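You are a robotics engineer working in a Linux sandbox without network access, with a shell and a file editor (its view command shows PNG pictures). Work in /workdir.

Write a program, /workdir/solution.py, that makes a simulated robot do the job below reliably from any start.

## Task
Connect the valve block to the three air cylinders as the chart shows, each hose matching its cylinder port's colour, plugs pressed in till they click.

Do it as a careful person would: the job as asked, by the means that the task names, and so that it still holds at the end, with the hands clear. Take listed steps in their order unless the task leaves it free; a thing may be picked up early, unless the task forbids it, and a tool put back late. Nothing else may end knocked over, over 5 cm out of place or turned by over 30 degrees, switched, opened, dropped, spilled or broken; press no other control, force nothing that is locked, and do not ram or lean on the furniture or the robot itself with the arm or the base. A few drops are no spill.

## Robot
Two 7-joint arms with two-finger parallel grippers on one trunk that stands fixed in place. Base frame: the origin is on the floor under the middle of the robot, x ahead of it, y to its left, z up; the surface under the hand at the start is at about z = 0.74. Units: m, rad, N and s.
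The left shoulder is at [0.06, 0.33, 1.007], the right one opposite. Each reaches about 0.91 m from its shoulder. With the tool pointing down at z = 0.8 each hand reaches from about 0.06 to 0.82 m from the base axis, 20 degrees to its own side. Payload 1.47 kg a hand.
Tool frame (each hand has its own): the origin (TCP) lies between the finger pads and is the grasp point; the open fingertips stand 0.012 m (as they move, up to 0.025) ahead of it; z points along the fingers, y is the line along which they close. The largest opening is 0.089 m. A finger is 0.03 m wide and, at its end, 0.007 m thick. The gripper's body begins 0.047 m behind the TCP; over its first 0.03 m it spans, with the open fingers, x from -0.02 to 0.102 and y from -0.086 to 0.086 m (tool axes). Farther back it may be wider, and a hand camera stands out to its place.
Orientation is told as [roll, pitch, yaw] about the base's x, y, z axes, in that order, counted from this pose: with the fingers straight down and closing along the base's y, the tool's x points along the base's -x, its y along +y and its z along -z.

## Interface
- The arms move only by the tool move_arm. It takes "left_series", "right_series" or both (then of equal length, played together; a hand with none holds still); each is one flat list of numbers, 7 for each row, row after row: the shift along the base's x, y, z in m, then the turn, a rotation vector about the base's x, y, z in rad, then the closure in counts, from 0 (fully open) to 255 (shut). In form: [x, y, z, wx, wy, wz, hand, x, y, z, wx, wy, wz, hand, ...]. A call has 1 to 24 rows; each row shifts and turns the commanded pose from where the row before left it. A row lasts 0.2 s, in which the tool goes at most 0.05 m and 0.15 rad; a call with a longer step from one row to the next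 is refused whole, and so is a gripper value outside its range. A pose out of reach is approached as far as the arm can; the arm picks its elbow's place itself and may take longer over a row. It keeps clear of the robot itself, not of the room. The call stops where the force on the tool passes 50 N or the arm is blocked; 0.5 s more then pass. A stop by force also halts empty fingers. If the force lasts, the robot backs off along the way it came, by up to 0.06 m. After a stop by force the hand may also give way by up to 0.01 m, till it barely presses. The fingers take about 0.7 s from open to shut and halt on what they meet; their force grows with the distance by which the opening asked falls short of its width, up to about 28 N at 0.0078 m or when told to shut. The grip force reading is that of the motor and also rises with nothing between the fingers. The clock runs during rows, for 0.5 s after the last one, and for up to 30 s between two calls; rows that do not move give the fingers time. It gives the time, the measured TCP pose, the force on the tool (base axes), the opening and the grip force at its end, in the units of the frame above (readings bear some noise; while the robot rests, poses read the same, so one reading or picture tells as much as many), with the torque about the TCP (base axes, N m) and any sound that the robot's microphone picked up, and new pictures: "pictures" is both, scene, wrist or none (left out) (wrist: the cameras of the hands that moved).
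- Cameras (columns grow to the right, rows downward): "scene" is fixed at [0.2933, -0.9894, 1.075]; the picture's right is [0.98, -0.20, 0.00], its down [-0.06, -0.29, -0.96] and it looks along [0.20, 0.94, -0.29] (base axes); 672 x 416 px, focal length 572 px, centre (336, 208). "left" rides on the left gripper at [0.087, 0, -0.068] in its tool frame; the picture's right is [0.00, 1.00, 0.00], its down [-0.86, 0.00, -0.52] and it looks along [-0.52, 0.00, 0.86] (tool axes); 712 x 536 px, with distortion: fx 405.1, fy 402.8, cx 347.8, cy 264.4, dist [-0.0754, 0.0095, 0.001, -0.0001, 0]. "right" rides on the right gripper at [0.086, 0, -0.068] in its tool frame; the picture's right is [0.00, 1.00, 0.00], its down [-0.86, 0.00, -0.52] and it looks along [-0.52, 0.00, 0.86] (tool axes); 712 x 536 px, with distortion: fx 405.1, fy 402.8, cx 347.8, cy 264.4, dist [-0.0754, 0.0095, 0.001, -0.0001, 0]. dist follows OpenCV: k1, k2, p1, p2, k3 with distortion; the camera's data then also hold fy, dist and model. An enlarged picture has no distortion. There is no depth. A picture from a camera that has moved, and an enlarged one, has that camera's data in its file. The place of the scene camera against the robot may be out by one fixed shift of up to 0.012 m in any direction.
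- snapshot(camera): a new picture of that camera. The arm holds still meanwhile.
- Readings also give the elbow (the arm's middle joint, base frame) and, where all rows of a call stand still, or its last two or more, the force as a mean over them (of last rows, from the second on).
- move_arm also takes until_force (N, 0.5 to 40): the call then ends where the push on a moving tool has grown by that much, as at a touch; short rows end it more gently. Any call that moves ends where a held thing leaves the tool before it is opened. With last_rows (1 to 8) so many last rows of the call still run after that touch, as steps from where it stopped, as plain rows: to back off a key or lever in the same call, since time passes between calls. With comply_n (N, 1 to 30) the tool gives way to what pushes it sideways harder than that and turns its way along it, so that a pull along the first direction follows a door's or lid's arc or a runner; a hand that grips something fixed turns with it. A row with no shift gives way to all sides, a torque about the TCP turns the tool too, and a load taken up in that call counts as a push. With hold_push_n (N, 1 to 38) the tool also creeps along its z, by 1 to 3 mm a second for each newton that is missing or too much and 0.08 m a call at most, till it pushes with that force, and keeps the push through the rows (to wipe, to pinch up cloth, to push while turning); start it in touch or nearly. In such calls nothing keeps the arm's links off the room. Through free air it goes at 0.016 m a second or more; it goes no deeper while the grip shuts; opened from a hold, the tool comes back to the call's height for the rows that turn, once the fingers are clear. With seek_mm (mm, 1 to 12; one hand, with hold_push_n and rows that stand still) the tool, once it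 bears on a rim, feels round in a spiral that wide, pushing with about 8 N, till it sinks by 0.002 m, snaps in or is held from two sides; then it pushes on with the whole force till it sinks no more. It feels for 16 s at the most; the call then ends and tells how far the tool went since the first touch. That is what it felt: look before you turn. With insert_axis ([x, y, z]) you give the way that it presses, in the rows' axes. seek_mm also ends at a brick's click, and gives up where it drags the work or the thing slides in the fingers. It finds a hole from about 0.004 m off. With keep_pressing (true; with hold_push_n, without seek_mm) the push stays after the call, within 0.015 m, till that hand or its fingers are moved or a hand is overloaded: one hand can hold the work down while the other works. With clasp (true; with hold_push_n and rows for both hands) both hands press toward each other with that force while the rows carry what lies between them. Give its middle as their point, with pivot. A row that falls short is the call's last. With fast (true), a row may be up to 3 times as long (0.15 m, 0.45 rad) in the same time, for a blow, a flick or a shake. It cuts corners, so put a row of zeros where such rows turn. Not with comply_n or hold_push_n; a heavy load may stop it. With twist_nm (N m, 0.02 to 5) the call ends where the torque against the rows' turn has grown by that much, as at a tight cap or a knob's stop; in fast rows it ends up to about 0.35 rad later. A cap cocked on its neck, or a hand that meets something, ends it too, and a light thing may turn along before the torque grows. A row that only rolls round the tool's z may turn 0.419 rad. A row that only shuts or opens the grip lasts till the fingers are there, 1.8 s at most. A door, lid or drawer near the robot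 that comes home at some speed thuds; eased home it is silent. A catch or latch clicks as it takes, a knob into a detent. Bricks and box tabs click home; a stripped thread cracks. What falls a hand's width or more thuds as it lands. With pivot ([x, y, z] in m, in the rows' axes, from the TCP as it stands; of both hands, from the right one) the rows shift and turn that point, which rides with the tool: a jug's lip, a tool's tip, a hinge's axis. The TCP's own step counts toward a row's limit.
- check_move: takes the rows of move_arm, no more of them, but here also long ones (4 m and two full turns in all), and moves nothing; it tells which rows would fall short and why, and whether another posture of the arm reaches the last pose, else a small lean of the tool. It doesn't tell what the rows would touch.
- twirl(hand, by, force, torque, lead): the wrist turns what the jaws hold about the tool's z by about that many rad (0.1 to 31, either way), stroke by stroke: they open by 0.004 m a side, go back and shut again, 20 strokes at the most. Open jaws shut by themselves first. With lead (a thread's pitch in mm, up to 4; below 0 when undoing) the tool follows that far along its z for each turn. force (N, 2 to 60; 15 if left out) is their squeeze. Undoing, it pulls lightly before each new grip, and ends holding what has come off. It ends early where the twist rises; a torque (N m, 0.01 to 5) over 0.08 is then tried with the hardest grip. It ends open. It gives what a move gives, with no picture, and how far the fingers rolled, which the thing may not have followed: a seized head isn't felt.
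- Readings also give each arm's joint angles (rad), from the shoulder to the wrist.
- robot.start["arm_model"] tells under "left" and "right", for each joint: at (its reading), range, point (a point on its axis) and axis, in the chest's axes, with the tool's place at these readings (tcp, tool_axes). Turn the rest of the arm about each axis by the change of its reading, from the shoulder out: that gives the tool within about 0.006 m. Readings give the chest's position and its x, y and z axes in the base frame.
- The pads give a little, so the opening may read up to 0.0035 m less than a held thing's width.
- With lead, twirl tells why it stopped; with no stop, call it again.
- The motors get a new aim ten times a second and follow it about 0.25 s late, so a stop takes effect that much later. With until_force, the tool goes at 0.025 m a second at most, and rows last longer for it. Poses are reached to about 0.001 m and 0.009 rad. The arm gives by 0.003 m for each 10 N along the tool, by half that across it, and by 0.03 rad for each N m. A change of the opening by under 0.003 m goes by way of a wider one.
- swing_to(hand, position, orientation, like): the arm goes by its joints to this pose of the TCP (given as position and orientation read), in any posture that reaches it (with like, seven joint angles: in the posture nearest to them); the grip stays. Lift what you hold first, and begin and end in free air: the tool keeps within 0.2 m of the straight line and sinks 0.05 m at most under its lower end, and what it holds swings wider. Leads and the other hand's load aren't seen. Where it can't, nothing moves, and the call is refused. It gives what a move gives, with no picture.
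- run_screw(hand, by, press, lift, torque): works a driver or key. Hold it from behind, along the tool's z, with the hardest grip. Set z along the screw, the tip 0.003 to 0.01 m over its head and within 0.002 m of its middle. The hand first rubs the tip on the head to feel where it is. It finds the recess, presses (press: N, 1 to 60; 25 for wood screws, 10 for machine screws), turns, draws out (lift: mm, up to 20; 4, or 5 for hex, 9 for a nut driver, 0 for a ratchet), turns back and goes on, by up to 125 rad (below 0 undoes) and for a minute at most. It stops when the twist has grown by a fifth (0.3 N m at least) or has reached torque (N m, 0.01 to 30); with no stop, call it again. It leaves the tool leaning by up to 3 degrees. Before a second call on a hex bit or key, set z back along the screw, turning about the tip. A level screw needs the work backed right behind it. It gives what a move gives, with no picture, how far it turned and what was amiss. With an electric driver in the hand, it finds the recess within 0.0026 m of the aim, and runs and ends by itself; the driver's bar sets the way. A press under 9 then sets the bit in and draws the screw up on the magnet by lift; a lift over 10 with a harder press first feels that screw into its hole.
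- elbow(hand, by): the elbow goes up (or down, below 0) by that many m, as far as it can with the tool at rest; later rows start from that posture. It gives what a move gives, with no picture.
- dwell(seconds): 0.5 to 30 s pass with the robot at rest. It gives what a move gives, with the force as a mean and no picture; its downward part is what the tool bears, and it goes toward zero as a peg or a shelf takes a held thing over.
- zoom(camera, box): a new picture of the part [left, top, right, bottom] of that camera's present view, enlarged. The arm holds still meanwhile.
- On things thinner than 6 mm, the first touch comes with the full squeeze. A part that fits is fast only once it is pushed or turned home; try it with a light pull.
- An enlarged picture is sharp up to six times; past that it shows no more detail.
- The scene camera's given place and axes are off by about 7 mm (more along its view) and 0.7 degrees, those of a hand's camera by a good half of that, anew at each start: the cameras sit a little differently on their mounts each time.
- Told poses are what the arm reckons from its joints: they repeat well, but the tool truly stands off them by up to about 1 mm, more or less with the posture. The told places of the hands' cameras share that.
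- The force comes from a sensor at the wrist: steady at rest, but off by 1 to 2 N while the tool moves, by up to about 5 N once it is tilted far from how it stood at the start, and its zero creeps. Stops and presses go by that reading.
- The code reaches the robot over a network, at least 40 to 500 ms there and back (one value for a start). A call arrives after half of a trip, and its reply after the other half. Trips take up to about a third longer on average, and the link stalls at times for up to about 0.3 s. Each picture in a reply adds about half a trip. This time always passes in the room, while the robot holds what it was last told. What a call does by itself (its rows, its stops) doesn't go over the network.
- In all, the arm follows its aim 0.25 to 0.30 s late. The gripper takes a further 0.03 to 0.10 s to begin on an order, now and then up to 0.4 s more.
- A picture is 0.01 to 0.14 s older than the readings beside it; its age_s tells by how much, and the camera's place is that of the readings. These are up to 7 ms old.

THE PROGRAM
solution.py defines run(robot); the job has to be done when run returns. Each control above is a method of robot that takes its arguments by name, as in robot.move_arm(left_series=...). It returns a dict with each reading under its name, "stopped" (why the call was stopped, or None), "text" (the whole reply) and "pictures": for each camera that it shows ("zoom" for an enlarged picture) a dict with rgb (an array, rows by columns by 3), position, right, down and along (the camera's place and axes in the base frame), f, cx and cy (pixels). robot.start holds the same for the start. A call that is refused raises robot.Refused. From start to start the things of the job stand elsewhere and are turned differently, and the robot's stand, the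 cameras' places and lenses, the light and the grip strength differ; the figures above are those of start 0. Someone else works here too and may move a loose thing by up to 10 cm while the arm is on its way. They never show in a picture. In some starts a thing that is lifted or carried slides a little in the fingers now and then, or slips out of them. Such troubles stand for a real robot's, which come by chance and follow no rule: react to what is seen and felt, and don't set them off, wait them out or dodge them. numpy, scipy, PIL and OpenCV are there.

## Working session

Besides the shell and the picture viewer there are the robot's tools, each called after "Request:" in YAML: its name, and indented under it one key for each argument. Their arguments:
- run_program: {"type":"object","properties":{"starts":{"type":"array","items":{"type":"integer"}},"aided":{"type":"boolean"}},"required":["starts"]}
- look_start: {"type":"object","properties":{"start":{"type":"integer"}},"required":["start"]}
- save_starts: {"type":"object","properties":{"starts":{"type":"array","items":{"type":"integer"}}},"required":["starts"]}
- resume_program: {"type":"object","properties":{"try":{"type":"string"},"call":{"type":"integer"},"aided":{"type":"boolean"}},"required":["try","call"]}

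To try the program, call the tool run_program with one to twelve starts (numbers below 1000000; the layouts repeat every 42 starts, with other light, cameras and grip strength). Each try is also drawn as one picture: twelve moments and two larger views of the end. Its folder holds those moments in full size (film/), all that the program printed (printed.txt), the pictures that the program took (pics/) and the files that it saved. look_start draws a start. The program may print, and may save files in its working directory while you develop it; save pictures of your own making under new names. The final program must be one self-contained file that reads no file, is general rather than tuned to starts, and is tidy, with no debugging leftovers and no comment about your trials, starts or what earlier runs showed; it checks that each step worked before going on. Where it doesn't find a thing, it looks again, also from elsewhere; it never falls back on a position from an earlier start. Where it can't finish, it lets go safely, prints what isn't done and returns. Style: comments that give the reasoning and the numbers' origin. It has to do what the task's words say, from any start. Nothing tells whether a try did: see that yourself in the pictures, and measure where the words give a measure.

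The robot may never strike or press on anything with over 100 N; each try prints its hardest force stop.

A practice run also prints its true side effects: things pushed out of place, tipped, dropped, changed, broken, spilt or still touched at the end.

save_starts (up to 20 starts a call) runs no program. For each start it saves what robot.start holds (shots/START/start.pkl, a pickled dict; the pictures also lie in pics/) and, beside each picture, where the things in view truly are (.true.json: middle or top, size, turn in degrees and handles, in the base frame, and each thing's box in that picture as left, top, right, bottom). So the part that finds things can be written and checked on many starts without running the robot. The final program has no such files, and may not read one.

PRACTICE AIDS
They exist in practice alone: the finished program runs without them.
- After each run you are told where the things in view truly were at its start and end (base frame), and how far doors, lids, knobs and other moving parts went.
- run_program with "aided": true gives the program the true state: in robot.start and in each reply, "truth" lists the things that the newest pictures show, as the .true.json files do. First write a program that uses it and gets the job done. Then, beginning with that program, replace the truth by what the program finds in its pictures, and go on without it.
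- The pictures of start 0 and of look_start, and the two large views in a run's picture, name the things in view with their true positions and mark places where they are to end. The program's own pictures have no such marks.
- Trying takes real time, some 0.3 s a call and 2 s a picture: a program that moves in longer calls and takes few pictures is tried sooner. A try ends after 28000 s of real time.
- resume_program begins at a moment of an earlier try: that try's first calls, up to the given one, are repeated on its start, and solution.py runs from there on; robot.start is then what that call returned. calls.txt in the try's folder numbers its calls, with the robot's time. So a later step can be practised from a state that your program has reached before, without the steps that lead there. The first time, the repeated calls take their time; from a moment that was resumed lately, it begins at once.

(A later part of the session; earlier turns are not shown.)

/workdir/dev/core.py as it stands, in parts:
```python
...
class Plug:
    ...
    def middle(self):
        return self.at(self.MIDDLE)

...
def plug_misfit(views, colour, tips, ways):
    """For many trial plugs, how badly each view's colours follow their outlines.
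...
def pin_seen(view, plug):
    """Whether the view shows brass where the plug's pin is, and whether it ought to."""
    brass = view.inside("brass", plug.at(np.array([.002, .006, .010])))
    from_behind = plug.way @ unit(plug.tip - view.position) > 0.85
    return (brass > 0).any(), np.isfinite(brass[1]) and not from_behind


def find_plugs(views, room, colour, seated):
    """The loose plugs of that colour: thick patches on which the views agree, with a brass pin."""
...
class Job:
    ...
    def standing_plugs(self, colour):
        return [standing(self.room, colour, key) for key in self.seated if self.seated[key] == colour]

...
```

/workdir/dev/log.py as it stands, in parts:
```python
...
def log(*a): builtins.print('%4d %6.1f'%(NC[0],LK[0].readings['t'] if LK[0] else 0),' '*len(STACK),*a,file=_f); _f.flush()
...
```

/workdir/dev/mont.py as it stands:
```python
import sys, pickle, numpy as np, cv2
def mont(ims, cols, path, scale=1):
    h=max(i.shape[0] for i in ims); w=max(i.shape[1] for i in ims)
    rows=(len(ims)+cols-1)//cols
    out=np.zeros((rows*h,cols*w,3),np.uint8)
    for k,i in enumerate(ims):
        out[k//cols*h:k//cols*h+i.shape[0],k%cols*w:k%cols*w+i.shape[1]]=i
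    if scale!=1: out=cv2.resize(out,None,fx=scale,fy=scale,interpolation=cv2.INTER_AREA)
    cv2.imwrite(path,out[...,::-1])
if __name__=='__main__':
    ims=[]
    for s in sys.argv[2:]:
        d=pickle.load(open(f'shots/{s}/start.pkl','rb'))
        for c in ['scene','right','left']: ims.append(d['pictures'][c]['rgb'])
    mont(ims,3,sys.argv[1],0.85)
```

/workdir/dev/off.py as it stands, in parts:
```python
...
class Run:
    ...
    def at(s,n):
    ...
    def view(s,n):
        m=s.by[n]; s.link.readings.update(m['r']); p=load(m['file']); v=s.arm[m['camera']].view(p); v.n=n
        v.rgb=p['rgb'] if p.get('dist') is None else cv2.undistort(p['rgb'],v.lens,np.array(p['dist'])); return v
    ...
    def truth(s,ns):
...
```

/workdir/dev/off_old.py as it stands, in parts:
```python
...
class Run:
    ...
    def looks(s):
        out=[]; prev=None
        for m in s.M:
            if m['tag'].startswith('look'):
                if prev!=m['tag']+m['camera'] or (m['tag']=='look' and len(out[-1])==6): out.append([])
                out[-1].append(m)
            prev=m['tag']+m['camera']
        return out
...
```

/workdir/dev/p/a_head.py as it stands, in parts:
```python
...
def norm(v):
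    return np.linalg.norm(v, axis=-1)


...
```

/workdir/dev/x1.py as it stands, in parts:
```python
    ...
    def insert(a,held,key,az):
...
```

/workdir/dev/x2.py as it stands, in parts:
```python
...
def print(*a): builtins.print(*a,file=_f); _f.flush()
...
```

Request:
run_program:
  starts: [3,5,15,21,7,13,24,22,34,31,11,41]
  aided: true

```text
start 3: the program ran to its end; ended at 397 s after 226 calls; force stops 0; side effects: none; picture: runs/022_start3/film.png
truly, at the start (base frame, m): blue air hose middle [0.682, 0.23, 0.743]; blue hose plug middle [0.553, 0.234, 0.747], turned -81.0 degrees; blue hose plug middle [0.561, 0.187, 0.747], turned -81.0 degrees; red air hose middle [0.615, -0.198, 0.743]; red hose plug middle [0.489, -0.226, 0.747], turned -67.0 degrees; red hose plug middle [0.508, -0.27, 0.747], turned -67.0 degrees; blue air hose middle [0.75, 0.261, 0.745]; blue hose plug middle [0.635, 0.321, 0.747], turned -108.0 degrees; blue hose plug middle [0.623, 0.269, 0.747], turned -102.0 degrees; blue air hose middle [0.689, 0.308, 0.744]; blue hose plug middle [0.564, 0.337, 0.747], turned -93.0 degrees; blue hose plug middle [0.562, 0.293, 0.747], turned -92.0 degrees; red air hose middle [0.688, -0.346, 0.748]; red hose plug middle [0.578, -0.281, 0.747], turned -106.0 degrees; red hose plug middle [0.565, -0.326, 0.747], turned -106.0 degrees; red air hose middle [0.78, -0.357, 0.743]
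truly, at the end (base frame, m): blue air hose middle [0.682, 0.23, 0.743]; blue hose plug middle [0.553, 0.234, 0.747], turned -81.0 degrees; blue hose plug middle [0.561, 0.187, 0.747], turned -81.0 degrees; red air hose middle [0.649, 0.037, 0.826]; red hose plug middle [0.578, 0.058, 0.788], turned -79.0 degrees; red hose plug middle [0.75, 0.09, 0.787], turned 92.0 degrees; blue air hose middle [0.75, 0.259, 0.744]; blue hose plug middle [0.632, 0.307, 0.747], turned -102.0 degrees; blue hose plug middle [0.623, 0.267, 0.747], turned -102.0 degrees; blue air hose middle [0.643, 0.108, 0.801]; blue hose plug middle [0.582, 0.269, 0.748], turned -164.0 degrees; blue hose plug middle [0.578, 0.016, 0.787], turned -88.0 degrees; red air hose middle [0.688, -0.346, 0.748]; red hose plug middle [0.578, -0.281, 0.747], turned -106.0 degrees; red hose plug middle [0.565, -0.326, 0.747], turned -106.0 degrees; red air hose middle [0.78, -0.357, 0.743]

start 5: the program ran to its end; ended at 973 s after 466 calls; force stops 1, the hardest at 54 N; side effects: none; picture: runs/022_start5/film.png
truly, at the start (base frame, m): blue air hose middle [0.579, 0.241, 0.743]; blue hose plug middle [0.466, 0.303, 0.747], turned -108.0 degrees; blue hose plug middle [0.451, 0.259, 0.747], turned -108.0 degrees; red air hose middle [0.593, -0.14, 0.743]; red hose plug middle [0.464, -0.149, 0.747], turned -73.0 degrees; red hose plug middle [0.477, -0.194, 0.747], turned -73.0 degrees; blue air hose middle [0.748, 0.383, 0.745]; blue hose plug middle [0.623, 0.41, 0.747], turned -90.0 degrees; blue hose plug middle [0.621, 0.362, 0.747], turned -92.0 degrees; blue air hose middle [0.688, 0.442, 0.745]; blue hose plug middle [0.563, 0.482, 0.747], turned -96.0 degrees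; blue hose plug middle [0.564, 0.436, 0.747], turned -100.0 degrees; red air hose middle [0.564, -0.324, 0.743]; red hose plug middle [0.457, -0.259, 0.747], turned -118.0 degrees; red hose plug middle [0.436, -0.301, 0.747], turned -118.0 degrees; red air hose middle [0.669, -0.394, 0.743]
truly, at the end (base frame, m): blue air hose middle [0.608, 0.037, 0.879]; blue hose plug middle [0.62, -0.049, 0.788], turned -173.0 degrees; blue hose plug middle [0.528, 0.066, 0.787], turned -81.0 degrees; red air hose middle [0.626, 0.089, 0.894]; red hose plug middle [0.528, 0.108, 0.787], turned 118.0 degrees; red hose plug middle [0.7, 0.14, 0.79], turned -11.0 degrees; blue air hose middle [0.748, 0.383, 0.745]; blue hose plug middle [0.623, 0.41, 0.747], turned -90.0 degrees; blue hose plug middle [0.621, 0.362, 0.747], turned -92.0 degrees; blue air hose middle [0.688, 0.442, 0.745]; blue hose plug middle [0.563, 0.482, 0.747], turned -96.0 degrees; blue hose plug middle [0.564, 0.436, 0.747], turned -100.0 degrees; red air hose middle [0.605, 0.013, 0.893]; red hose plug middle [0.528, -0.06, 0.788], turned -74.0 degrees; red hose plug middle [0.7, 0.045, 0.787], turned 63.0 degrees; red air hose middle [0.669, -0.394, 0.743]

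start 15: the program ran to its end; ended at 118 s after 71 calls; force stops 0; side effects: none; picture: runs/022_start15/film.png
truly, at the start (base frame, m): blue air hose middle [0.79, 0.204, 0.743]; blue hose plug middle [0.683, 0.239, 0.747], turned -82.0 degrees; blue hose plug middle [0.69, 0.192, 0.747], turned -82.0 degrees; red air hose middle [0.625, -0.201, 0.744]; red hose plug middle [0.495, -0.203, 0.747], turned -75.0 degrees; red hose plug middle [0.507, -0.248, 0.747], turned -75.0 degrees; blue air hose middle [0.681, 0.266, 0.743]; blue hose plug middle [0.574, 0.289, 0.747], turned -117.0 degrees; blue hose plug middle [0.553, 0.247, 0.747], turned -117.0 degrees; blue air hose middle [0.793, 0.362, 0.743]; blue hose plug middle [0.688, 0.432, 0.747], turned -119.0 degrees; blue hose plug middle [0.666, 0.391, 0.747], turned -119.0 degrees; red air hose middle [0.771, -0.219, 0.745]; red hose plug middle [0.644, -0.216, 0.747], turned -83.0 degrees; red hose plug middle [0.646, -0.254, 0.747], turned -79.0 degrees; red air hose middle [0.697, -0.282, 0.743]
truly, at the end (base frame, m): blue air hose middle [0.79, 0.204, 0.743]; blue hose plug middle [0.683, 0.239, 0.747], turned -82.0 degrees; blue hose plug middle [0.69, 0.192, 0.747], turned -82.0 degrees; red air hose middle [0.625, -0.201, 0.744]; red hose plug middle [0.495, -0.203, 0.747], turned -75.0 degrees; red hose plug middle [0.507, -0.248, 0.747], turned -75.0 degrees; blue air hose middle [0.681, 0.266, 0.743]; blue hose plug middle [0.574, 0.289, 0.747], turned -117.0 degrees; blue hose plug middle [0.553, 0.247, 0.747], turned -117.0 degrees; blue air hose middle [0.793, 0.362, 0.743]; blue hose plug middle [0.688, 0.432, 0.747], turned -119.0 degrees; blue hose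 plug middle [0.666, 0.391, 0.747], turned -119.0 degrees; red air hose middle [0.771, -0.219, 0.745]; red hose plug middle [0.644, -0.216, 0.747], turned -83.0 degrees; red hose plug middle [0.646, -0.254, 0.747], turned -79.0 degrees; red air hose middle [0.697, -0.282, 0.743]

start 21: the program ran to its end; ended at 144 s after 68 calls; force stops 0; side effects: none; picture: runs/022_start21/film.png
truly, at the start (base frame, m): blue air hose middle [0.764, 0.09, 0.744]; blue hose plug middle [0.64, 0.107, 0.747], turned -87.0 degrees; blue hose plug middle [0.642, 0.06, 0.747], turned -87.0 degrees; red air hose middle [0.77, -0.325, 0.743]; red hose plug middle [0.642, -0.311, 0.747], turned -87.0 degrees; red hose plug middle [0.644, -0.346, 0.747], turned -90.0 degrees; blue air hose middle [0.648, 0.147, 0.743]; blue hose plug middle [0.529, 0.195, 0.747], turned -101.0 degrees; blue hose plug middle [0.52, 0.149, 0.747], turned -101.0 degrees; blue air hose middle [0.797, 0.34, 0.743]; blue hose plug middle [0.669, 0.331, 0.747], turned -76.0 degrees; blue hose plug middle [0.68, 0.286, 0.747], turned -76.0 degrees; red air hose middle [0.649, -0.389, 0.743]; red hose plug middle [0.521, -0.373, 0.747], turned -87.0 degrees; red hose plug middle [0.525, -0.42, 0.747], turned -86.0 degrees; red air hose middle [0.815, -0.488, 0.743]
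truly, at the end (base frame, m): blue air hose middle [0.764, 0.09, 0.744]; blue hose plug middle [0.64, 0.107, 0.747], turned -87.0 degrees; blue hose plug middle [0.642, 0.06, 0.747], turned -87.0 degrees; red air hose middle [0.77, -0.325, 0.743]; red hose plug middle [0.642, -0.311, 0.747], turned -87.0 degrees; red hose plug middle [0.644, -0.346, 0.747], turned -90.0 degrees; blue air hose middle [0.648, 0.147, 0.743]; blue hose plug middle [0.529, 0.195, 0.747], turned -101.0 degrees; blue hose plug middle [0.52, 0.149, 0.747], turned -101.0 degrees; blue air hose middle [0.797, 0.34, 0.743]; blue hose plug middle [0.669, 0.331, 0.747], turned -76.0 degrees; blue hose plug middle [0.68, 0.286, 0.747], turned -76.0 degrees; red air hose middle [0.649, -0.389, 0.743]; red hose plug middle [0.521, -0.373, 0.747], turned -87.0 degrees; red hose plug middle [0.525, -0.42, 0.747], turned -86.0 degrees; red air hose middle [0.815, -0.488, 0.743]

start 7: the program ran to its end; ended at 2958 s after 1560 calls; force stops 2, the hardest at 56 N; side effects: none; picture: runs/022_start7/film.png
truly, at the start (base frame, m): blue air hose middle [0.525, 0.075, 0.782]; blue hose plug middle [0.494, 0.174, 0.748], turned -65.0 degrees; blue hose plug middle [0.48, 0.123, 0.747], turned -87.0 degrees; red air hose middle [0.639, -0.208, 0.746]; red hose plug middle [0.523, -0.19, 0.747], turned -106.0 degrees; red hose plug middle [0.51, -0.235, 0.747], turned -106.0 degrees; blue air hose middle [0.65, 0.316, 0.743]; blue hose plug middle [0.523, 0.302, 0.747], turned -73.0 degrees; blue hose plug middle [0.536, 0.257, 0.747], turned -73.0 degrees; blue air hose middle [0.78, 0.485, 0.743]; blue hose plug middle [0.652, 0.495, 0.747], turned -84.0 degrees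; blue hose plug middle [0.657, 0.449, 0.747], turned -84.0 degrees; red air hose middle [0.701, -0.208, 0.743]; red hose plug middle [0.577, -0.24, 0.747], turned -65.0 degrees; red hose plug middle [0.597, -0.282, 0.747], turned -65.0 degrees; red air hose middle [0.707, -0.317, 0.743]
truly, at the end (base frame, m): blue air hose middle [0.577, -0.006, 0.815]; blue hose plug middle [0.67, -0.05, 0.787], turned 172.0 degrees; blue hose plug middle [0.578, 0.067, 0.793], turned -21.0 degrees; red air hose middle [0.667, 0.065, 0.823]; red hose plug middle [0.578, 0.108, 0.787], turned -97.0 degrees; red hose plug middle [0.75, 0.14, 0.787], turned 93.0 degrees; blue air hose middle [0.665, 0.09, 0.815]; blue hose plug middle [0.67, 0.045, 0.787], turned 129.0 degrees; blue hose plug middle [0.578, 0.15, 0.787], turned -99.0 degrees; blue air hose middle [0.646, 0.342, 0.748]; blue hose plug middle [0.775, 0.165, 0.746], turned 85.0 degrees; blue hose plug middle [0.521, 0.276, 0.747], turned 78.0 degrees; red air hose middle [0.639, 0.029, 0.819]; red hose plug middle [0.578, -0.06, 0.787], turned -58.0 degrees; red hose plug middle [0.75, 0.045, 0.787], turned 52.0 degrees; red air hose middle [0.682, -0.087, 0.828]

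start 13: the program ran to its end; ended at 85 s after 53 calls; force stops 0; side effects: none; picture: runs/022_start13/film.png
truly, at the start (base frame, m): blue air hose middle [0.623, 0.306, 0.743]; blue hose plug middle [0.498, 0.337, 0.747], turned -93.0 degrees; blue hose plug middle [0.496, 0.29, 0.747], turned -93.0 degrees; red air hose middle [0.602, -0.032, 0.769]; red hose plug middle [0.498, 0.019, 0.747], turned -102.0 degrees; red hose plug middle [0.486, -0.029, 0.747], turned -106.0 degrees; blue air hose middle [0.84, 0.368, 0.743]; blue hose plug middle [0.72, 0.403, 0.747], turned -103.0 degrees; blue hose plug middle [0.71, 0.358, 0.747], turned -103.0 degrees; blue air hose middle [0.755, 0.487, 0.743]; blue hose plug middle [0.627, 0.491, 0.747], turned -81.0 degrees; blue hose plug middle [0.634, 0.445, 0.747], turned -81.0 degrees; red air hose middle [0.645, -0.141, 0.743]; red hose plug middle [0.521, -0.088, 0.747], turned -107.0 degrees; red hose plug middle [0.522, -0.142, 0.747], turned -104.0 degrees; red air hose middle [0.617, -0.257, 0.743]
truly, at the end (base frame, m): blue air hose middle [0.623, 0.306, 0.743]; blue hose plug middle [0.498, 0.337, 0.747], turned -93.0 degrees; blue hose plug middle [0.496, 0.29, 0.747], turned -93.0 degrees; red air hose middle [0.602, -0.032, 0.769]; red hose plug middle [0.498, 0.019, 0.747], turned -102.0 degrees; red hose plug middle [0.486, -0.029, 0.747], turned -106.0 degrees; blue air hose middle [0.84, 0.368, 0.743]; blue hose plug middle [0.72, 0.403, 0.747], turned -103.0 degrees; blue hose plug middle [0.71, 0.358, 0.747], turned -103.0 degrees; blue air hose middle [0.755, 0.487, 0.743]; blue hose plug middle [0.627, 0.491, 0.747], turned -81.0 degrees; blue hose plug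 middle [0.634, 0.445, 0.747], turned -81.0 degrees; red air hose middle [0.645, -0.141, 0.743]; red hose plug middle [0.521, -0.088, 0.747], turned -107.0 degrees; red hose plug middle [0.522, -0.142, 0.747], turned -104.0 degrees; red air hose middle [0.617, -0.257, 0.743]

start 24: the program ran to its end; ended at 580 s after 328 calls; force stops 0; side effects: none; picture: runs/022_start24/film.png
truly, at the start (base frame, m): blue air hose middle [0.407, 0.027, 0.77]; blue hose plug middle [0.343, 0.094, 0.747], turned -95.0 degrees; blue hose plug middle [0.27, 0.021, 0.729], turned -42.0 degrees; red air hose middle [0.494, -0.344, 0.745]; red hose plug middle [0.366, -0.291, 0.747], turned -105.0 degrees; red hose plug middle [0.375, -0.349, 0.747], turned -106.0 degrees; blue air hose middle [0.496, 0.199, 0.743]; blue hose plug middle [0.37, 0.225, 0.747], turned -91.0 degrees; blue hose plug middle [0.369, 0.178, 0.747], turned -91.0 degrees; blue air hose middle [0.544, 0.312, 0.743]; blue hose plug middle [0.416, 0.299, 0.747], turned -73.0 degrees; blue hose plug middle [0.43, 0.254, 0.747], turned -73.0 degrees; red air hose middle [0.573, -0.42, 0.743]; red hose plug middle [0.464, -0.354, 0.747], turned -106.0 degrees; red hose plug middle [0.446, -0.399, 0.747], turned -110.0 degrees; red air hose middle [0.564, -0.54, 0.743]
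truly, at the end (base frame, m): blue air hose middle [0.502, 0.354, 0.749]; blue hose plug middle [0.395, 0.378, 0.747], turned -60.0 degrees; blue hose plug middle [0.389, 0.286, 0.747], turned -44.0 degrees; red air hose middle [0.523, 0.011, 0.903]; red hose plug middle [0.428, 0.008, 0.787], turned -89.0 degrees; red hose plug middle [0.6, 0.04, 0.788], turned 8.0 degrees; blue air hose middle [0.44, -0.134, 0.86]; blue hose plug middle [0.52, -0.15, 0.787], turned -167.0 degrees; blue hose plug middle [0.428, -0.034, 0.788], turned -70.0 degrees; blue air hose middle [0.551, 0.312, 0.743]; blue hose plug middle [0.43, 0.303, 0.747], turned -70.0 degrees; blue hose plug middle [0.43, 0.254, 0.747], turned -73.0 degrees; red air hose middle [0.573, -0.418, 0.743]; red hose plug middle [0.471, -0.332, 0.747], turned -120.0 degrees; red hose plug middle [0.446, -0.399, 0.747], turned -110.0 degrees; red air hose middle [0.564, -0.54, 0.743]

start 22: the program ran to its end; ended at 2190 s after 984 calls; force stops 4, the hardest at 58 N; side effects: none; picture: runs/022_start22/film.png
truly, at the start (base frame, m): blue air hose middle [0.752, 0.363, 0.764]; blue hose plug middle [0.629, 0.349, 0.747], turned -70.0 degrees; blue hose plug middle [0.646, 0.304, 0.747], turned -70.0 degrees; red air hose middle [0.56, -0.087, 0.743]; red hose plug middle [0.432, -0.074, 0.747], turned -85.0 degrees; red hose plug middle [0.436, -0.121, 0.747], turned -85.0 degrees; blue air hose middle [0.613, 0.297, 0.743]; blue hose plug middle [0.486, 0.316, 0.747], turned -88.0 degrees; blue hose plug middle [0.488, 0.27, 0.747], turned -88.0 degrees; blue air hose middle [0.629, 0.487, 0.743]; blue hose plug middle [0.508, 0.53, 0.747], turned -99.0 degrees;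 blue hose plug middle [0.5, 0.483, 0.747], turned -99.0 degrees; red air hose middle [0.73, -0.225, 0.743]; red hose plug middle [0.61, -0.178, 0.747], turned -101.0 degrees; red hose plug middle [0.601, -0.224, 0.747], turned -101.0 degrees; red air hose middle [0.604, -0.338, 0.743]
truly, at the end (base frame, m): blue air hose middle [0.56, -0.006, 0.833]; blue hose plug middle [0.528, 0.116, 0.788], turned -87.0 degrees; blue hose plug middle [0.62, 0.0, 0.787], turned 13.0 degrees; red air hose middle [0.598, 0.097, 0.832]; red hose plug middle [0.528, 0.158, 0.79], turned -69.0 degrees; red hose plug middle [0.7, 0.19, 0.79], turned 12.0 degrees; blue air hose middle [0.613, 0.297, 0.743]; blue hose plug middle [0.486, 0.316, 0.747], turned -88.0 degrees; blue hose plug middle [0.487, 0.269, 0.747], turned -88.0 degrees; blue air hose middle [0.629, 0.487, 0.743]; blue hose plug middle [0.508, 0.53, 0.747], turned -99.0 degrees; blue hose plug middle [0.5, 0.483, 0.747], turned -99.0 degrees; red air hose middle [0.425, 0.008, 0.731]; red hose plug middle [0.528, -0.01, 0.788], turned 105.0 degrees; red hose plug middle [0.396, -0.003, 0.545], turned -160.0 degrees; red air hose middle [0.601, -0.345, 0.743]

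start 34: the program ran to its end; ended at 1399 s after 740 calls; force stops 0; side effects: none; picture: runs/022_start34/film.png
truly, at the start (base frame, m): blue air hose middle [0.656, 0.08, 0.743]; blue hose plug middle [0.543, 0.149, 0.747], turned -111.0 degrees; blue hose plug middle [0.53, 0.087, 0.747], turned -108.0 degrees; red air hose middle [0.601, -0.354, 0.743]; red hose plug middle [0.49, -0.288, 0.747], turned -110.0 degrees; red hose plug middle [0.474, -0.332, 0.747], turned -110.0 degrees; blue air hose middle [0.608, 0.151, 0.745]; blue hose plug middle [0.474, 0.156, 0.747], turned -83.0 degrees; blue hose plug middle [0.493, 0.11, 0.747], turned -87.0 degrees; blue air hose middle [0.748, 0.326, 0.743]; blue hose plug middle [0.62, 0.325, 0.747], turned -79.0 degrees; blue hose plug middle [0.629, 0.279, 0.747], turned -79.0 degrees; red air hose middle [0.751, -0.385, 0.773]; red hose plug middle [0.634, -0.362, 0.747], turned -92.0 degrees; red hose plug middle [0.633, -0.41, 0.747], turned -91.0 degrees; red air hose middle [0.621, -0.506, 0.743]
truly, at the end (base frame, m): blue air hose middle [0.656, 0.079, 0.743]; blue hose plug middle [0.543, 0.149, 0.747], turned -111.0 degrees; blue hose plug middle [0.53, 0.087, 0.747], turned -108.0 degrees; red air hose middle [0.64, -0.168, 0.82]; red hose plug middle [0.7, -0.105, 0.787], turned -114.0 degrees; red hose plug middle [0.528, -0.21, 0.788], turned -79.0 degrees; blue air hose middle [0.615, -0.13, 0.827]; blue hose plug middle [0.528, -0.084, 0.787], turned -86.0 degrees; blue hose plug middle [0.62, -0.2, 0.787], turned -25.0 degrees; blue air hose middle [0.748, 0.326, 0.743]; blue hose plug middle [0.62, 0.325, 0.747], turned -79.0 degrees; blue hose plug middle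 [0.629, 0.279, 0.747], turned -79.0 degrees; red air hose middle [0.62, -0.252, 0.785]; red hose plug middle [0.453, -0.31, 0.747], turned 76.0 degrees; red hose plug middle [0.741, -0.202, 0.747], turned -155.0 degrees; red air hose middle [0.635, -0.083, 0.824]

start 31: the program ran to its end; ended at 99 s after 53 calls; force stops 0; side effects: none; picture: runs/022_start31/film.png
truly, at the start (base frame, m): blue air hose middle [0.548, 0.078, 0.743]; blue hose plug middle [0.44, 0.108, 0.747], turned -119.0 degrees; blue hose plug middle [0.418, 0.067, 0.747], turned -119.0 degrees; red air hose middle [0.591, -0.385, 0.744]; red hose plug middle [0.493, -0.298, 0.747], turned -123.0 degrees; red hose plug middle [0.47, -0.348, 0.747], turned -118.0 degrees; blue air hose middle [0.711, 0.111, 0.743]; blue hose plug middle [0.596, 0.157, 0.747], turned -101.0 degrees; blue hose plug middle [0.587, 0.112, 0.747], turned -101.0 degrees; blue air hose middle [0.544, 0.212, 0.743]; blue hose plug middle [0.435, 0.279, 0.747], turned -111.0 degrees; blue hose plug middle [0.418, 0.235, 0.747], turned -111.0 degrees; red air hose middle [0.531, -0.386, 0.745]; red hose plug middle [0.402, -0.395, 0.747], turned -75.0 degrees; red hose plug middle [0.415, -0.439, 0.747], turned -73.0 degrees; red air hose middle [0.635, -0.614, 0.743]
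truly, at the end (base frame, m): blue air hose middle [0.548, 0.078, 0.743]; blue hose plug middle [0.44, 0.108, 0.747], turned -119.0 degrees; blue hose plug middle [0.418, 0.067, 0.747], turned -119.0 degrees; red air hose middle [0.591, -0.385, 0.744]; red hose plug middle [0.493, -0.298, 0.747], turned -123.0 degrees; red hose plug middle [0.47, -0.348, 0.747], turned -118.0 degrees; blue air hose middle [0.711, 0.111, 0.743]; blue hose plug middle [0.596, 0.157, 0.747], turned -101.0 degrees; blue hose plug middle [0.587, 0.112, 0.747], turned -101.0 degrees; blue air hose middle [0.544, 0.212, 0.743]; blue hose plug middle [0.435, 0.279, 0.747], turned -111.0 degrees; blue hose plug middle [0.418, 0.235, 0.747], turned -111.0 degrees; red air hose middle [0.531, -0.386, 0.745]; red hose plug middle [0.402, -0.395, 0.747], turned -75.0 degrees; red hose plug middle [0.415, -0.439, 0.747], turned -73.0 degrees; red air hose middle [0.635, -0.614, 0.743]

start 11: the program ran to its end; ended at 1251 s after 601 calls; force stops 0; side effects: none; picture: runs/022_start11/film.png
truly, at the start (base frame, m): blue air hose middle [0.747, 0.061, 0.743]; blue hose plug middle [0.641, 0.132, 0.747], turned -113.0 degrees; blue hose plug middle [0.622, 0.089, 0.747], turned -113.0 degrees; red air hose middle [0.547, -0.263, 0.744]; red hose plug middle [0.426, -0.222, 0.747], turned -78.0 degrees; red hose plug middle [0.444, -0.262, 0.747], turned -81.0 degrees; blue air hose middle [0.611, 0.183, 0.743]; blue hose plug middle [0.483, 0.198, 0.747], turned -86.0 degrees; blue hose plug middle [0.487, 0.151, 0.747], turned -86.0 degrees; blue air hose middle [0.588, 0.259, 0.743]; blue hose plug middle [0.472, 0.312, 0.747], turned -104.0 degrees;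 blue hose plug middle [0.46, 0.266, 0.747], turned -104.0 degrees; red air hose middle [0.688, -0.445, 0.743]; red hose plug middle [0.575, -0.383, 0.747], turned -108.0 degrees; red hose plug middle [0.561, -0.428, 0.747], turned -108.0 degrees; red air hose middle [0.741, -0.526, 0.743]
truly, at the end (base frame, m): blue air hose middle [0.747, 0.061, 0.743]; blue hose plug middle [0.641, 0.132, 0.747], turned -113.0 degrees; blue hose plug middle [0.622, 0.089, 0.747], turned -113.0 degrees; red air hose middle [0.388, -0.571, 0.669]; red hose plug middle [0.476, -0.519, 0.748], turned -120.0 degrees; red hose plug middle [0.364, -0.569, 0.475], turned -147.0 degrees; blue air hose middle [0.57, -0.14, 0.894]; blue hose plug middle [0.62, -0.2, 0.787], turned -161.0 degrees; blue hose plug middle [0.528, -0.084, 0.787], turned -80.0 degrees; blue air hose middle [0.588, 0.259, 0.743]; blue hose plug middle [0.472, 0.312, 0.747], turned -104.0 degrees; blue hose plug middle [0.46, 0.266, 0.747], turned -104.0 degrees; red air hose middle [0.621, -0.029, 0.904]; red hose plug middle [0.528, -0.042, 0.787], turned -78.0 degrees; red hose plug middle [0.7, -0.01, 0.787], turned -36.0 degrees; red air hose middle [0.61, -0.137, 0.895]

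start 41: the program ran to its end; ended at 78 s after 52 calls; force stops 0; side effects: none; picture: runs/022_start41/film.png
truly, at the start (base frame, m): blue air hose middle [0.479, 0.199, 0.745]; blue hose plug middle [0.369, 0.245, 0.747], turned -117.0 degrees; blue hose plug middle [0.348, 0.203, 0.747], turned -117.0 degrees; red air hose middle [0.474, -0.156, 0.743]; red hose plug middle [0.346, -0.153, 0.747], turned -81.0 degrees; red hose plug middle [0.353, -0.199, 0.747], turned -81.0 degrees; blue air hose middle [0.493, 0.327, 0.743]; blue hose plug middle [0.379, 0.385, 0.747], turned -106.0 degrees; blue hose plug middle [0.366, 0.34, 0.747], turned -106.0 degrees; blue air hose middle [0.672, 0.51, 0.743]; blue hose plug middle [0.545, 0.486, 0.747], turned -69.0 degrees; blue hose plug middle [0.562, 0.443, 0.747], turned -69.0 degrees; red air hose middle [0.609, -0.313, 0.743]; red hose plug middle [0.504, -0.239, 0.747], turned -115.0 degrees; red hose plug middle [0.484, -0.281, 0.747], turned -115.0 degrees; red air hose middle [0.505, -0.378, 0.743]
truly, at the end (base frame, m): blue air hose middle [0.479, 0.199, 0.745]; blue hose plug middle [0.369, 0.245, 0.747], turned -117.0 degrees; blue hose plug middle [0.348, 0.203, 0.747], turned -117.0 degrees; red air hose middle [0.474, -0.156, 0.743]; red hose plug middle [0.346, -0.153, 0.747], turned -81.0 degrees; red hose plug middle [0.353, -0.199, 0.747], turned -81.0 degrees; blue air hose middle [0.493, 0.327, 0.743]; blue hose plug middle [0.379, 0.385, 0.747], turned -106.0 degrees; blue hose plug middle [0.366, 0.34, 0.747], turned -106.0 degrees; blue air hose middle [0.672, 0.51, 0.743]; blue hose plug middle [0.545, 0.486, 0.747], turned -69.0 degrees; blue hose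 plug middle [0.562, 0.443, 0.747], turned -69.0 degrees; red air hose middle [0.609, -0.313, 0.743]; red hose plug middle [0.504, -0.239, 0.747], turned -115.0 degrees; red hose plug middle [0.484, -0.281, 0.747], turned -115.0 degrees; red air hose middle [0.505, -0.378, 0.743]
```

```bash
cd /workdir/runs; for r in 022_*; do echo "== $r: $(grep -c TROUBLE $r/log.txt) troubles; $(grep -c 'PRESS.*True' $r/log.txt) clicks; $(grep -E 'END|ENOUGH|CRASH' $r/log.txt | cut -c1-60)"; done; grep -A30 CRASH 022_start41/log.txt | tail -12;  for r in 022_*; do grep -A40 CRASH $r/log.txt | tail -5 | tr '\n' ' ' | cut -c1-300; echo; done
```

```text
== 022_start11: 6 troubles; 7 clicks;  577 1250.2   CRASH Traceback (most recent call last):
    try: _run(robot); log('END real %d s'%(time.time()-t))
== 022_start13: 0 troubles; 0 clicks;   53   85.2   CRASH Traceback (most recent call last):
    try: _run(robot); log('END real %d s'%(time.time()-t))
== 022_start15: 0 troubles; 0 clicks;   71  117.4   CRASH Traceback (most recent call last):
    try: _run(robot); log('END real %d s'%(time.time()-t))
== 022_start21: 0 troubles; 0 clicks;   68  142.8   CRASH Traceback (most recent call last):
    try: _run(robot); log('END real %d s'%(time.time()-t))
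== 022_start22: 15 troubles; 8 clicks;  969 2189.4   ENOUGH real 2660 s
== 022_start24: 0 troubles; 4 clicks;  327  579.7   CRASH Traceback (most recent call last):
    try: _run(robot); log('END real %d s'%(time.time()-t))
== 022_start3: 0 troubles; 3 clicks;  225  396.8   CRASH Traceback (most recent call last):
    try: _run(robot); log('END real %d s'%(time.time()-t))
== 022_start31: 0 troubles; 0 clicks;   53   98.6   CRASH Traceback (most recent call last):
    try: _run(robot); log('END real %d s'%(time.time()-t))
== 022_start34: 8 troubles; 7 clicks;  715 1399.1   CRASH Traceback (most recent call last):
    try: _run(robot); log('END real %d s'%(time.time()-t))
== 022_start41: 0 troubles; 0 clicks;   52   78.2   CRASH Traceback (most recent call last):
    try: _run(robot); log('END real %d s'%(time.time()-t))
== 022_start5: 4 troubles; 7 clicks;  463  972.0   CRASH Traceback (most recent call last):
    try: _run(robot); log('END real %d s'%(time.time()-t))
== 022_start7: 15 troubles; 12 clicks; 1538 2957.6   ENOUGH real 3803 s
           ~~~~~~~~~^^^^^^^^
  File "solution.py", line 1907, in g
    try: r=f(s,*a,**k)
           ~^^^^^^^^^^
  File "solution.py", line 1399, in look
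    views += arm.tour(arm.viewpoints(points, 3, (0.28, 0.45), 35),
                      ~~~~~~~~~~~~~~^^^^^^^^^^^^^^^^^^^^^^^^^^^^^
  File "solution.py", line 580, in viewpoints
    known = known + np.eye(3) * 0.1 / np.mean(distances) ** 2 + 0 * news[0]
                                                                    ~~~~^^^
IndexError: index 0 is out of bounds for axis 0 with size 0

  File "solution.py", line 580, in viewpoints     known = known + np.eye(3) * 0.1 / np.mean(distances) ** 2 + 0 * news[0]                                                                     ~~~~^^^ IndexError: index 0 is out of bounds for axis 0 with size 0  

  File "solution.py", line 580, in viewpoints     known = known + np.eye(3) * 0.1 / np.mean(distances) ** 2 + 0 * news[0]                                                                     ~~~~^^^ IndexError: index 0 is out of bounds for axis 0 with size 0  

  File "solution.py", line 580, in viewpoints     known = known + np.eye(3) * 0.1 / np.mean(distances) ** 2 + 0 * news[0]                                                                     ~~~~^^^ IndexError: index 0 is out of bounds for axis 0 with size 0  

  File "solution.py", line 580, in viewpoints     known = known + np.eye(3) * 0.1 / np.mean(distances) ** 2 + 0 * news[0]                                                                     ~~~~^^^ IndexError: index 0 is out of bounds for axis 0 with size 0  


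  File "solution.py", line 580, in viewpoints     known = known + np.eye(3) * 0.1 / np.mean(distances) ** 2 + 0 * news[0]                                                                     ~~~~^^^ IndexError: index 0 is out of bounds for axis 0 with size 0  

  File "solution.py", line 580, in viewpoints     known = known + np.eye(3) * 0.1 / np.mean(distances) ** 2 + 0 * news[0]                                                                     ~~~~^^^ IndexError: index 0 is out of bounds for axis 0 with size 0  

  File "solution.py", line 580, in viewpoints     known = known + np.eye(3) * 0.1 / np.mean(distances) ** 2 + 0 * news[0]                                                                     ~~~~^^^ IndexError: index 0 is out of bounds for axis 0 with size 0  

  File "solution.py", line 580, in viewpoints     known = known + np.eye(3) * 0.1 / np.mean(distances) ** 2 + 0 * news[0]                                                                     ~~~~^^^ IndexError: index 0 is out of bounds for axis 0 with size 0  

  File "solution.py", line 580, in viewpoints     known = known + np.eye(3) * 0.1 / np.mean(distances) ** 2 + 0 * news[0]                                                                     ~~~~^^^ IndexError: index 0 is out of bounds for axis 0 with size 0  

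  File "solution.py", line 580, in viewpoints     known = known + np.eye(3) * 0.1 / np.mean(distances) ** 2 + 0 * news[0]                                                                     ~~~~^^^ IndexError: index 0 is out of bounds for axis 0 with size 0  
```

```bash
cd /workdir/dev; cat > t20.py <<'EOF'
from off import *
for run in sys.argv[1:]:
    R=Run(run); last=R.looks[-1]['upto'] if R.looks else 0
    ns=[]
    for m in R.M[::-1]:
        if m['tag']!='look' or m['n']<=last: break
        ns.insert(0,m['n'])
    job=R.at(ns[-1]); V=[R.view(n) for n in ns]; T=R.truth(ns)
    col=[l.split()[-1] for l in open(R.dir+'/log.txt') if ' look ' in l and 'File' not in l and 'in look' not in l][-1]
    print(run,col,ns)
    for p in find_plugs(V,job.room,col,job.standing_plugs(col)):
        d=min([norm(p.middle()-t.at(.028)) for t in T]); print('   ',np.round(p.middle(),3),np.round(p.way,2),'%.2f'%p.misfit,np.sum([pin_seen(v,p) for v in V],0),'views',np.isfinite(plug_misfit(V,col,p.tip[None],p.way[None])).sum(),'FALSE' if d>0.012 else '')
EOF
python3 t20.py 022_start41 022_start13 022_start15 022_start3 2>&1 | tail -50
```

```text
    [0.504 0.018 0.75 ] [-0.9   0.39 -0.18] 0.91 [3 3] views 3 
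    [-0.261 -2.586  0.8  ] [0.26 0.96 0.13] 1.25 [0 0] views 1 FALSE
    [-0.325 -2.799  0.774] [-0.26 -0.95 -0.14] 1.25 [0 0] views 1 FALSE
    [-0.286 -2.735  0.783] [-0.93  0.26  0.24] 1.29 [0 0] views 1 FALSE
022_start15 blue [61, 63, 65, 67, 69, 71]
    [0.697 0.193 0.747] [-0.99 -0.14 -0.  ] 0.57 [6 6] views 6 
    [0.673 0.387 0.749] [-0.87  0.49  0.03] 0.68 [6 6] views 6 
    [0.695 0.428 0.747] [-0.86  0.51 -0.  ] 0.72 [5 5] views 5 
    [0.581 0.286 0.747] [-0.89  0.46 -0.  ] 0.76 [6 6] views 6 
    [0.56  0.244 0.749] [-0.88  0.47 -0.03] 0.79 [6 6] views 6 
    [0.691 0.24  0.747] [-0.99 -0.14 -0.  ] 0.94 [6 6] views 6 
    [-0.124 -1.489  0.747] [-0.32 -0.93 -0.19] 1.20 [0 0] views 1 FALSE
    [-0.135 -1.522  0.741] [-0.32 -0.93 -0.16] 1.20 [0 0] views 1 FALSE
    [-0.14  -1.534  0.738] [-0.33 -0.9  -0.28] 1.20 [0 0] views 1 FALSE
    [-0.144 -1.549  0.735] [-0.32 -0.93 -0.16] 1.20 [0 0] views 1 FALSE
    [-0.157 -1.587  0.728] [-0.31 -0.95 -0.07] 1.20 [0 0] views 1 FALSE
    [-0.196 -1.698  0.708] [-0.32 -0.92 -0.2 ] 1.20 [0 0] views 1 FALSE
    [-0.014 -1.175  0.809] [-0.32 -0.93 -0.19] 1.21 [0 0] views 1 FALSE
    [-0.058 -1.3    0.787] [-0.3  -0.95 -0.12] 1.21 [0 0] views 1 FALSE
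    [ 0.004 -1.123  0.82 ] [-0.31 -0.94 -0.16] 1.22 [0 0] views 1 FALSE
    [-0.002 -1.138  0.817] [-0.31 -0.94 -0.16] 1.22 [0 0] views 1 FALSE
    [-0.011 -1.164  0.812] [-0.31 -0.94 -0.15] 1.22 [0 0] views 1 FALSE
    [-0.019 -1.187  0.808] [-0.32 -0.93 -0.17] 1.22 [0 0] views 1 FALSE
    [-0.035 -1.233  0.799] [-0.32 -0.93 -0.16] 1.22 [0 0] views 1 FALSE
    [ 0.031 -1.041  0.835] [-0.31 -0.94 -0.15] 1.25 [0 0] views 1 FALSE
    [ 0.103 -0.852  0.886] [-0.4  -0.71 -0.57] 1.26 [0 0] views 1 FALSE
    [ 0.091 -0.887  0.879] [-0.13 -0.96  0.26] 1.26 [0 0] views 1 FALSE
    [ 0.096 -0.861  0.889] [-0.7 -0.7 -0.1] 1.29 [0 0] views 1 FALSE
    [ 0.026 -1.075  0.845] [-0.16 -0.95  0.26] 1.30 [0 0] views 1 FALSE
022_start3 blue [215, 217, 219, 221, 223, 225]
    [0.568 0.19  0.747] [-0.99 -0.15  0.  ] 0.52 [5 5] views 5 
    [0.638 0.307 0.747] [-0.98  0.21  0.  ] 0.53 [6 6] views 6 
    [0.63  0.266 0.749] [-0.98  0.21 -0.02] 0.56 [5 5] views 5 
    [0.561 0.236 0.747] [-0.99 -0.14  0.  ] 0.58 [3 3] views 5 
    [0.585 0.263 0.751] [-0.33  0.92 -0.19] 0.67 [3 5] views 5 
    [ 0.128 -1.274  0.779] [ 0.62 -0.36  0.7 ] 1.23 [0 0] views 1 FALSE
    [ 0.354 -0.71   0.878] [-0.37 -0.92 -0.15] 1.23 [0 0] views 1 FALSE
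    [ 0.185 -1.134  0.805] [ 0.22 -0.92  0.32] 1.24 [0 0] views 1 FALSE
    [ 0.178 -1.149  0.802] [ 0.23 -0.91  0.34] 1.24 [0 0] views 1 FALSE
    [ 0.12  -1.296  0.776] [ 0.71 -0.32  0.63] 1.24 [0 0] views 1 FALSE
    [ 0.203 -1.09   0.811] [ 0.5  -0.34  0.8 ] 1.24 [0 0] views 1 FALSE
    [ 0.107 -1.326  0.771] [ 0.61 -0.36  0.71] 1.24 [0 0] views 1 FALSE
    [ 0.096 -1.356  0.766] [ 0.54 -0.35  0.77] 1.24 [0 0] views 1 FALSE
    [ 0.089 -1.374  0.763] [ 0.55 -0.35  0.76] 1.24 [0 0] views 1 FALSE
    [ 0.338 -0.751  0.872] [-0.39 -0.9  -0.19] 1.24 [0 0] views 1 FALSE
    [ 0.04  -1.497  0.742] [ 0.42 -0.53  0.74] 1.24 [0 0] views 1 FALSE
    [ 0.051 -1.47   0.747] [ 0.58 -0.11  0.81] 1.24 [0 0] views 1 FALSE
    [ 0.082 -1.387  0.761] [ 0.65 -0.38  0.66] 1.24 [0 0] views 1 FALSE
    [ 0.345 -0.736  0.877] [-0.39 -0.9  -0.21] 1.25 [0 0] views 1 FALSE
    [ 0.031 -1.518  0.738] [ 0.48 -0.33  0.82] 1.26 [0 0] views 1 FALSE
```

```bash
cd /workdir/dev; grep -h PRESS /workdir/runs/022_*/log.txt | cut -c13-190 | sed 's/  */ /g'
```

```text
 PRESS right True depth 12.6 off along -2.6 across -1.0 Fend [ 2.6 2.7 -3.6] | 1/4 4/4 6/3 8/6 9/9 10/12 14/10S 13/-4
 PRESS right True depth 12.8 off along -2.1 across -1.0 Fend [ 2.4 2. -3.9] | 1/3 4/3 7/3 8/6 9/9 11/9 14/11S 13/-4
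 PRESS right True depth 13.7 off along -2.5 across -0.7 Fend [4.9 1.6 0.5] | 1/1 3/4 6/3 7/6 8/9 8/10 9/13 9/16 14/13S 14/0
 PRESS left True depth 12.6 off along -0.5 across 0.7 Fend [ 2.9 -2.5 -3. ] | 3/1 5/4 8/4 9/6 10/9 11/12 15/10S 15/-3
 PRESS left False depth -0.7 off along -2.8 across 0.2 Fend [1.5 0.4 1.4] | 2/2 2/6 3/8 3/1
 PRESS left True depth 12.9 off along -1.1 across 0.7 Fend [ 2.1 -2.8 1.6] | 2/2 3/5 8/3 9/6 10/7 10/10 11/11 15/10S 15/2
 PRESS right True depth 13.1 off along -3.3 across -0.6 Fend [ 4.2 0.3 -6.6] | 2/2 4/4 7/3 8/7 9/10 12/9 14/13S 13/-7
 PRESS right True depth 12.9 off along -0.6 across -0.5 Fend [ 3.9 2. -2. ] | 2/1 4/2 7/3 8/6 9/8 10/11 14/9S 14/-2
 PRESS right True depth 11.5 off along -1.9 across -0.6 Fend [2.2 2.3 0.2] | 1/4 1/6 7/4 8/6 9/9 9/11 13/9S 13/0
 PRESS right False depth -1.0 off along -0.3 across -0.1 Fend [-0.6 0.4 2.8] | 2/3 2/5 2/8 3/3
 PRESS right False depth -1.2 off along -0.5 across 2.0 Fend [1. 1. 2.8] | 1/3 1/6 1/8 1/3
 PRESS right True depth 12.4 off along -2.0 across 0.1 Fend [4.6 3.8 2.2] | 1/4 1/6 6/4 8/5 9/7 9/8 10/10 11/12 15/12S 15/2
 PRESS left True depth 11.2 off along -2.6 across 0.8 Fend [ 2.3 -2.3 -4.1] | 3/2 5/2 8/5 9/8 10/12 13/9S 12/-4
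 PRESS left True depth 12.5 off along -0.7 across 0.8 Fend [ 2.1 -1.4 -1.5] | 2/-0 4/2 7/3 8/5 9/8 10/11 14/9S 14/-2
 PRESS right True depth 11.5 off along -2.0 across 0.0 Fend [ 0.8 1.9 -5.1] | 2/2 4/4 7/5 8/7 9/11 13/9S 12/-5
 PRESS right False depth -0.6 off along -2.4 across -1.1 Fend [-0.4 0.1 0.1] | 1/4 1/8 -1/0
 PRESS right True depth 12.0 off along -1.6 across 0.2 Fend [ 3. 2.7 -3.8] | 0/4 1/7 7/3 8/7 9/10 12/9 14/11S 13/-4
 PRESS right True depth 12.2 off along -2.3 across -0.3 Fend [ 2.7 3.1 -4.9] | 2/4 4/3 7/4 8/7 10/10 13/9 14/11S 14/-5
 PRESS right True depth 11.0 off along -1.9 across 0.1 Fend [ 2. 2.3 -4.1] | 2/4 4/4 7/4 8/7 9/10 13/9S 12/-4
 PRESS right False depth -0.3 off along -2.5 across -1.2 Fend [-0.3 0.8 -0.8] | 0/5 1/8 -2/-1
 PRESS right False depth -1.3 off along -1.2 across -0.5 Fend [-0.1 -0.2 0.2] | 1/6 1/9 -1/0
 PRESS right True depth 12.7 off along -3.2 across -1.9 Fend [ 3.1 5.5 -8.3] | 2/1 5/3 8/4 9/7 10/10 13/8 15/12S 14/-8
 PRESS right True depth 11.1 off along -2.6 across -0.7 Fend [ 1.6 1.1 -0.4] | 2/3 2/5 6/5 9/5 10/7 11/10 14/9S 14/-0
 PRESS left True depth 10.7 off along -2.4 across -0.2 Fend [ 2.4 -3.9 -6.9] | 1/4 5/4 8/5 9/8 10/11 13/9S 13/-7
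 PRESS left False depth -0.1 off along -2.8 across -0.3 Fend [-0.2 0.3 -0.2] | 1/3 2/6 2/9 1/-0
 PRESS left False depth -1.9 off along -0.5 across 2.3 Fend [ 0.6 -1.2 1.8] | 1/4 1/7 1/10 1/2
 PRESS left False depth -0.6 off along -0.6 across -0.6 Fend [ 2.5 -1.7 -1.6] | 1/2 2/6 2/8 3/-2
 PRESS left False depth -1.9 off along -1.7 across 1.2 Fend [-0.6 -0.4 -0.2] | 1/4 1/7 1/10 1/-0
 PRESS left True depth 11.6 off along -1.6 across -0.2 Fend [ 3.3 -3.2 0.2] | 2/3 5/4 8/4 8/7 9/9 10/12 14/9S 14/0
 PRESS right True depth 12.2 off along -1.6 across -1.0 Fend [ 1.2 2.2 -0.9] | 1/3 1/6 6/3 7/6 8/8 9/11 13/9S 13/-1
 PRESS right True depth 11.5 off along -1.6 across 0.1 Fend [2.7 2.1 2.4] | 0/3 1/5 6/3 7/5 8/7 8/9 9/11 13/9S 12/2
 PRESS left True depth 11.7 off along -2.1 across 0.4 Fend [ 4.1 -3.2 -4.9] | 2/1 4/4 7/4 8/7 9/9 11/9 14/12S 13/-5
 PRESS right True depth 10.8 off along -1.9 across -0.2 Fend [ 2.3 1.9 -3.9] | 1/4 5/4 8/5 9/7 10/10 13/10S 13/-4
 PRESS right True depth 10.8 off along -1.0 across 1.0 Fend [ 2.7 1.8 -2.3] | 3/1 5/4 8/4 9/8 10/10 13/9S 13/-2
 PRESS right True depth 13.2 off along -1.2 across 0.6 Fend [3.1 2.1 0.5] | 2/2 5/3 8/3 9/5 10/7 11/10 11/11 15/11S 15/0
 PRESS left True depth 12.8 off along -0.4 across 0.4 Fend [ 3.8 -2.7 -1.8] | 3/2 4/7 8/3 10/6 10/8 12/12 16/9S 16/-2
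 PRESS left True depth 12.6 off along 0.0 across -0.1 Fend [ 3.6 -3.6 0.8] | 3/2 5/3 6/5 9/5 10/8 11/9 12/12 16/10S 16/1
 PRESS right True depth 11.3 off along -2.0 across 0.6 Fend [ 3.1 0.8 -4.6] | 3/1 5/4 8/4 9/6 10/11 14/9S 13/-5
 PRESS right True depth 12.9 off along -1.3 across -0.1 Fend [ 5. 2.2 -3.4] | 3/3 4/6 7/5 10/5 11/8 11/11 16/10S 16/-3
 PRESS right True depth 12.1 off along -1.6 across -0.1 Fend [ 2.5 1.7 -1.6] | 1/3 4/4 7/3 8/5 9/9 10/11 14/9S 14/-2
 PRESS right True depth 11.9 off along -1.8 across 0.1 Fend [3.9 3.3 0.6] | -1/3 -0/5 5/3 6/6 7/8 7/9 8/11 13/10S 12/1
 PRESS left True depth 12.4 off along -2.3 across 1.2 Fend [ 3.5 -2.8 -5.9] | 2/3 5/4 8/3 9/8 10/10 12/10 15/12S 14/-6
 PRESS left True depth 11.0 off along 0.3 across -0.1 Fend [ 3.2 -2. 1. ] | 1/1 4/3 7/3 8/6 9/8 10/10 13/8S 13/1
 PRESS right True depth 11.0 off along -1.2 across 0.2 Fend [ 2.5 1.4 -3.1] | 1/4 5/3 7/4 8/8 9/12 13/9S 12/-3
 PRESS right True depth 12.9 off along -0.2 across -0.2 Fend [ 5.7 3. -1.1] | 1/2 4/4 7/4 8/6 8/7 9/11 14/9S 13/-1
 PRESS right True depth 11.8 off along -1.3 across 0.3 Fend [ 2.3 2.2 -3.1] | 0/3 3/3 6/4 8/7 9/10 9/12 13/11S 13/-3
 PRESS right True depth 12.1 off along -1.0 across 0.2 Fend [ 3.3 3.1 -1. ] | 3/1 5/4 8/3 9/6 10/8 11/12 15/9S 15/-1
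 PRESS right True depth 11.6 off along -0.6 across 0.5 Fend [3.4 1.8 2.2] | 2/3 4/4 7/3 8/6 9/8 9/10 10/11 14/10S 14/2
 PRESS left False depth -1.3 off along 0.4 across 1.7 Fend [ 1.4 -0.7 -0.8] | 1/4 1/7 0/-1
 PRESS left False depth -1.4 off along -2.0 across 2.5 Fend [ 0.4 -0.3 -1.4] | 1/4 1/9 -1/-1
 PRESS left True depth 10.7 off along -2.5 across 0.2 Fend [ 2.5 -1.7 -5. ] | 2/3 5/4 7/3 9/8 10/11 10/12 13/14S 12/-5
 PRESS left True depth 11.7 off along -1.2 across -0.7 Fend [ 3.9 -2.1 0.3] | 3/1 6/2 7/3 8/6 9/8 10/10 14/8S 14/0
 PRESS right True depth 12.5 off along -1.2 across 0.3 Fend [ 3.1 2.1 -2.5] | 2/3 5/4 7/3 9/6 10/8 11/12 15/10S 14/-2
 PRESS right True depth 13.0 off along -2.0 across 0.1 Fend [3.6 2.1 0.8] | 3/3 3/5 9/3 9/5 10/8 11/10 12/12 16/11S 16/1
 PRESS left True depth 12.5 off along -0.9 across -0.0 Fend [ 3.8 -2.1 -2.6] | 3/1 5/4 8/3 9/7 10/10 11/12 15/10S 14/-3
 PRESS left False depth 1.2 off along -1.1 across -0.7 Fend [ 4.3 -1.2 -1. ] | 3/2 4/6 4/8 4/-1
 PRESS left False depth -1.4 off along -1.2 across -0.4 Fend [ 0.4 -0.3 0. ] | 1/4 1/7 1/10 1/0
 PRESS left True depth 12.2 off along -0.0 across -0.6 Fend [ 4.8 -2.2 -1.5] | 3/2 5/2 9/4 9/6 10/8 11/12 15/9S 15/-2
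 PRESS right False depth 0.3 off along -3.4 across 1.1 Fend [0.2 0. 0.3] | 1/3 2/6 2/9 2/0
 PRESS right True depth 12.5 off along -1.5 across 0.5 Fend [4. 1.6 0.7] | 1/3 2/6 7/3 8/5 9/8 10/10 10/12 14/10S 14/1
 PRESS right True depth 12.7 off along -1.1 across -0.5 Fend [ 5. 3.9 -4.1] | 4/-0 5/2 8/3 10/5 11/7 12/10 15/9S 15/-4
 PRESS left False depth 2.3 off along 0.9 across -0.5 Fend [ 2.7 0.2 -0.6] | 3/1 3/5 4/7 3/-1
 PRESS left False depth 2.6 off along 2.4 across 0.1 Fend [ 2.7 -0.8 0.9] | 1/3 3/5 4/6 5/8 4/1
 PRESS left False depth 2.8 off along 2.6 across -0.8 Fend [ 2.4 -1. 0.1] | 2/2 3/4 4/6 5/9 5/0
 PRESS left False depth 3.0 off along 4.8 across -0.6 Fend [ 3.4 -1.1 0. ] | 2/2 5/4 5/6 6/8 5/0
 PRESS left False depth 0.1 off along -0.2 across -1.1 Fend [ 0.4 -0.6 1.8] | 1/3 2/7 3/8 2/2
 PRESS left True depth 12.6 off along -1.8 across -0.4 Fend [ 5.5 -1.5 -4.1] | 3/1 5/3 8/3 9/7 10/8 11/12 15/10S 15/-4
 PRESS left True depth 12.3 off along -0.5 across -0.2 Fend [ 5.4 -2.3 -4. ] | 3/1 5/3 8/3 9/6 10/9 11/11 15/10S 14/-4
```

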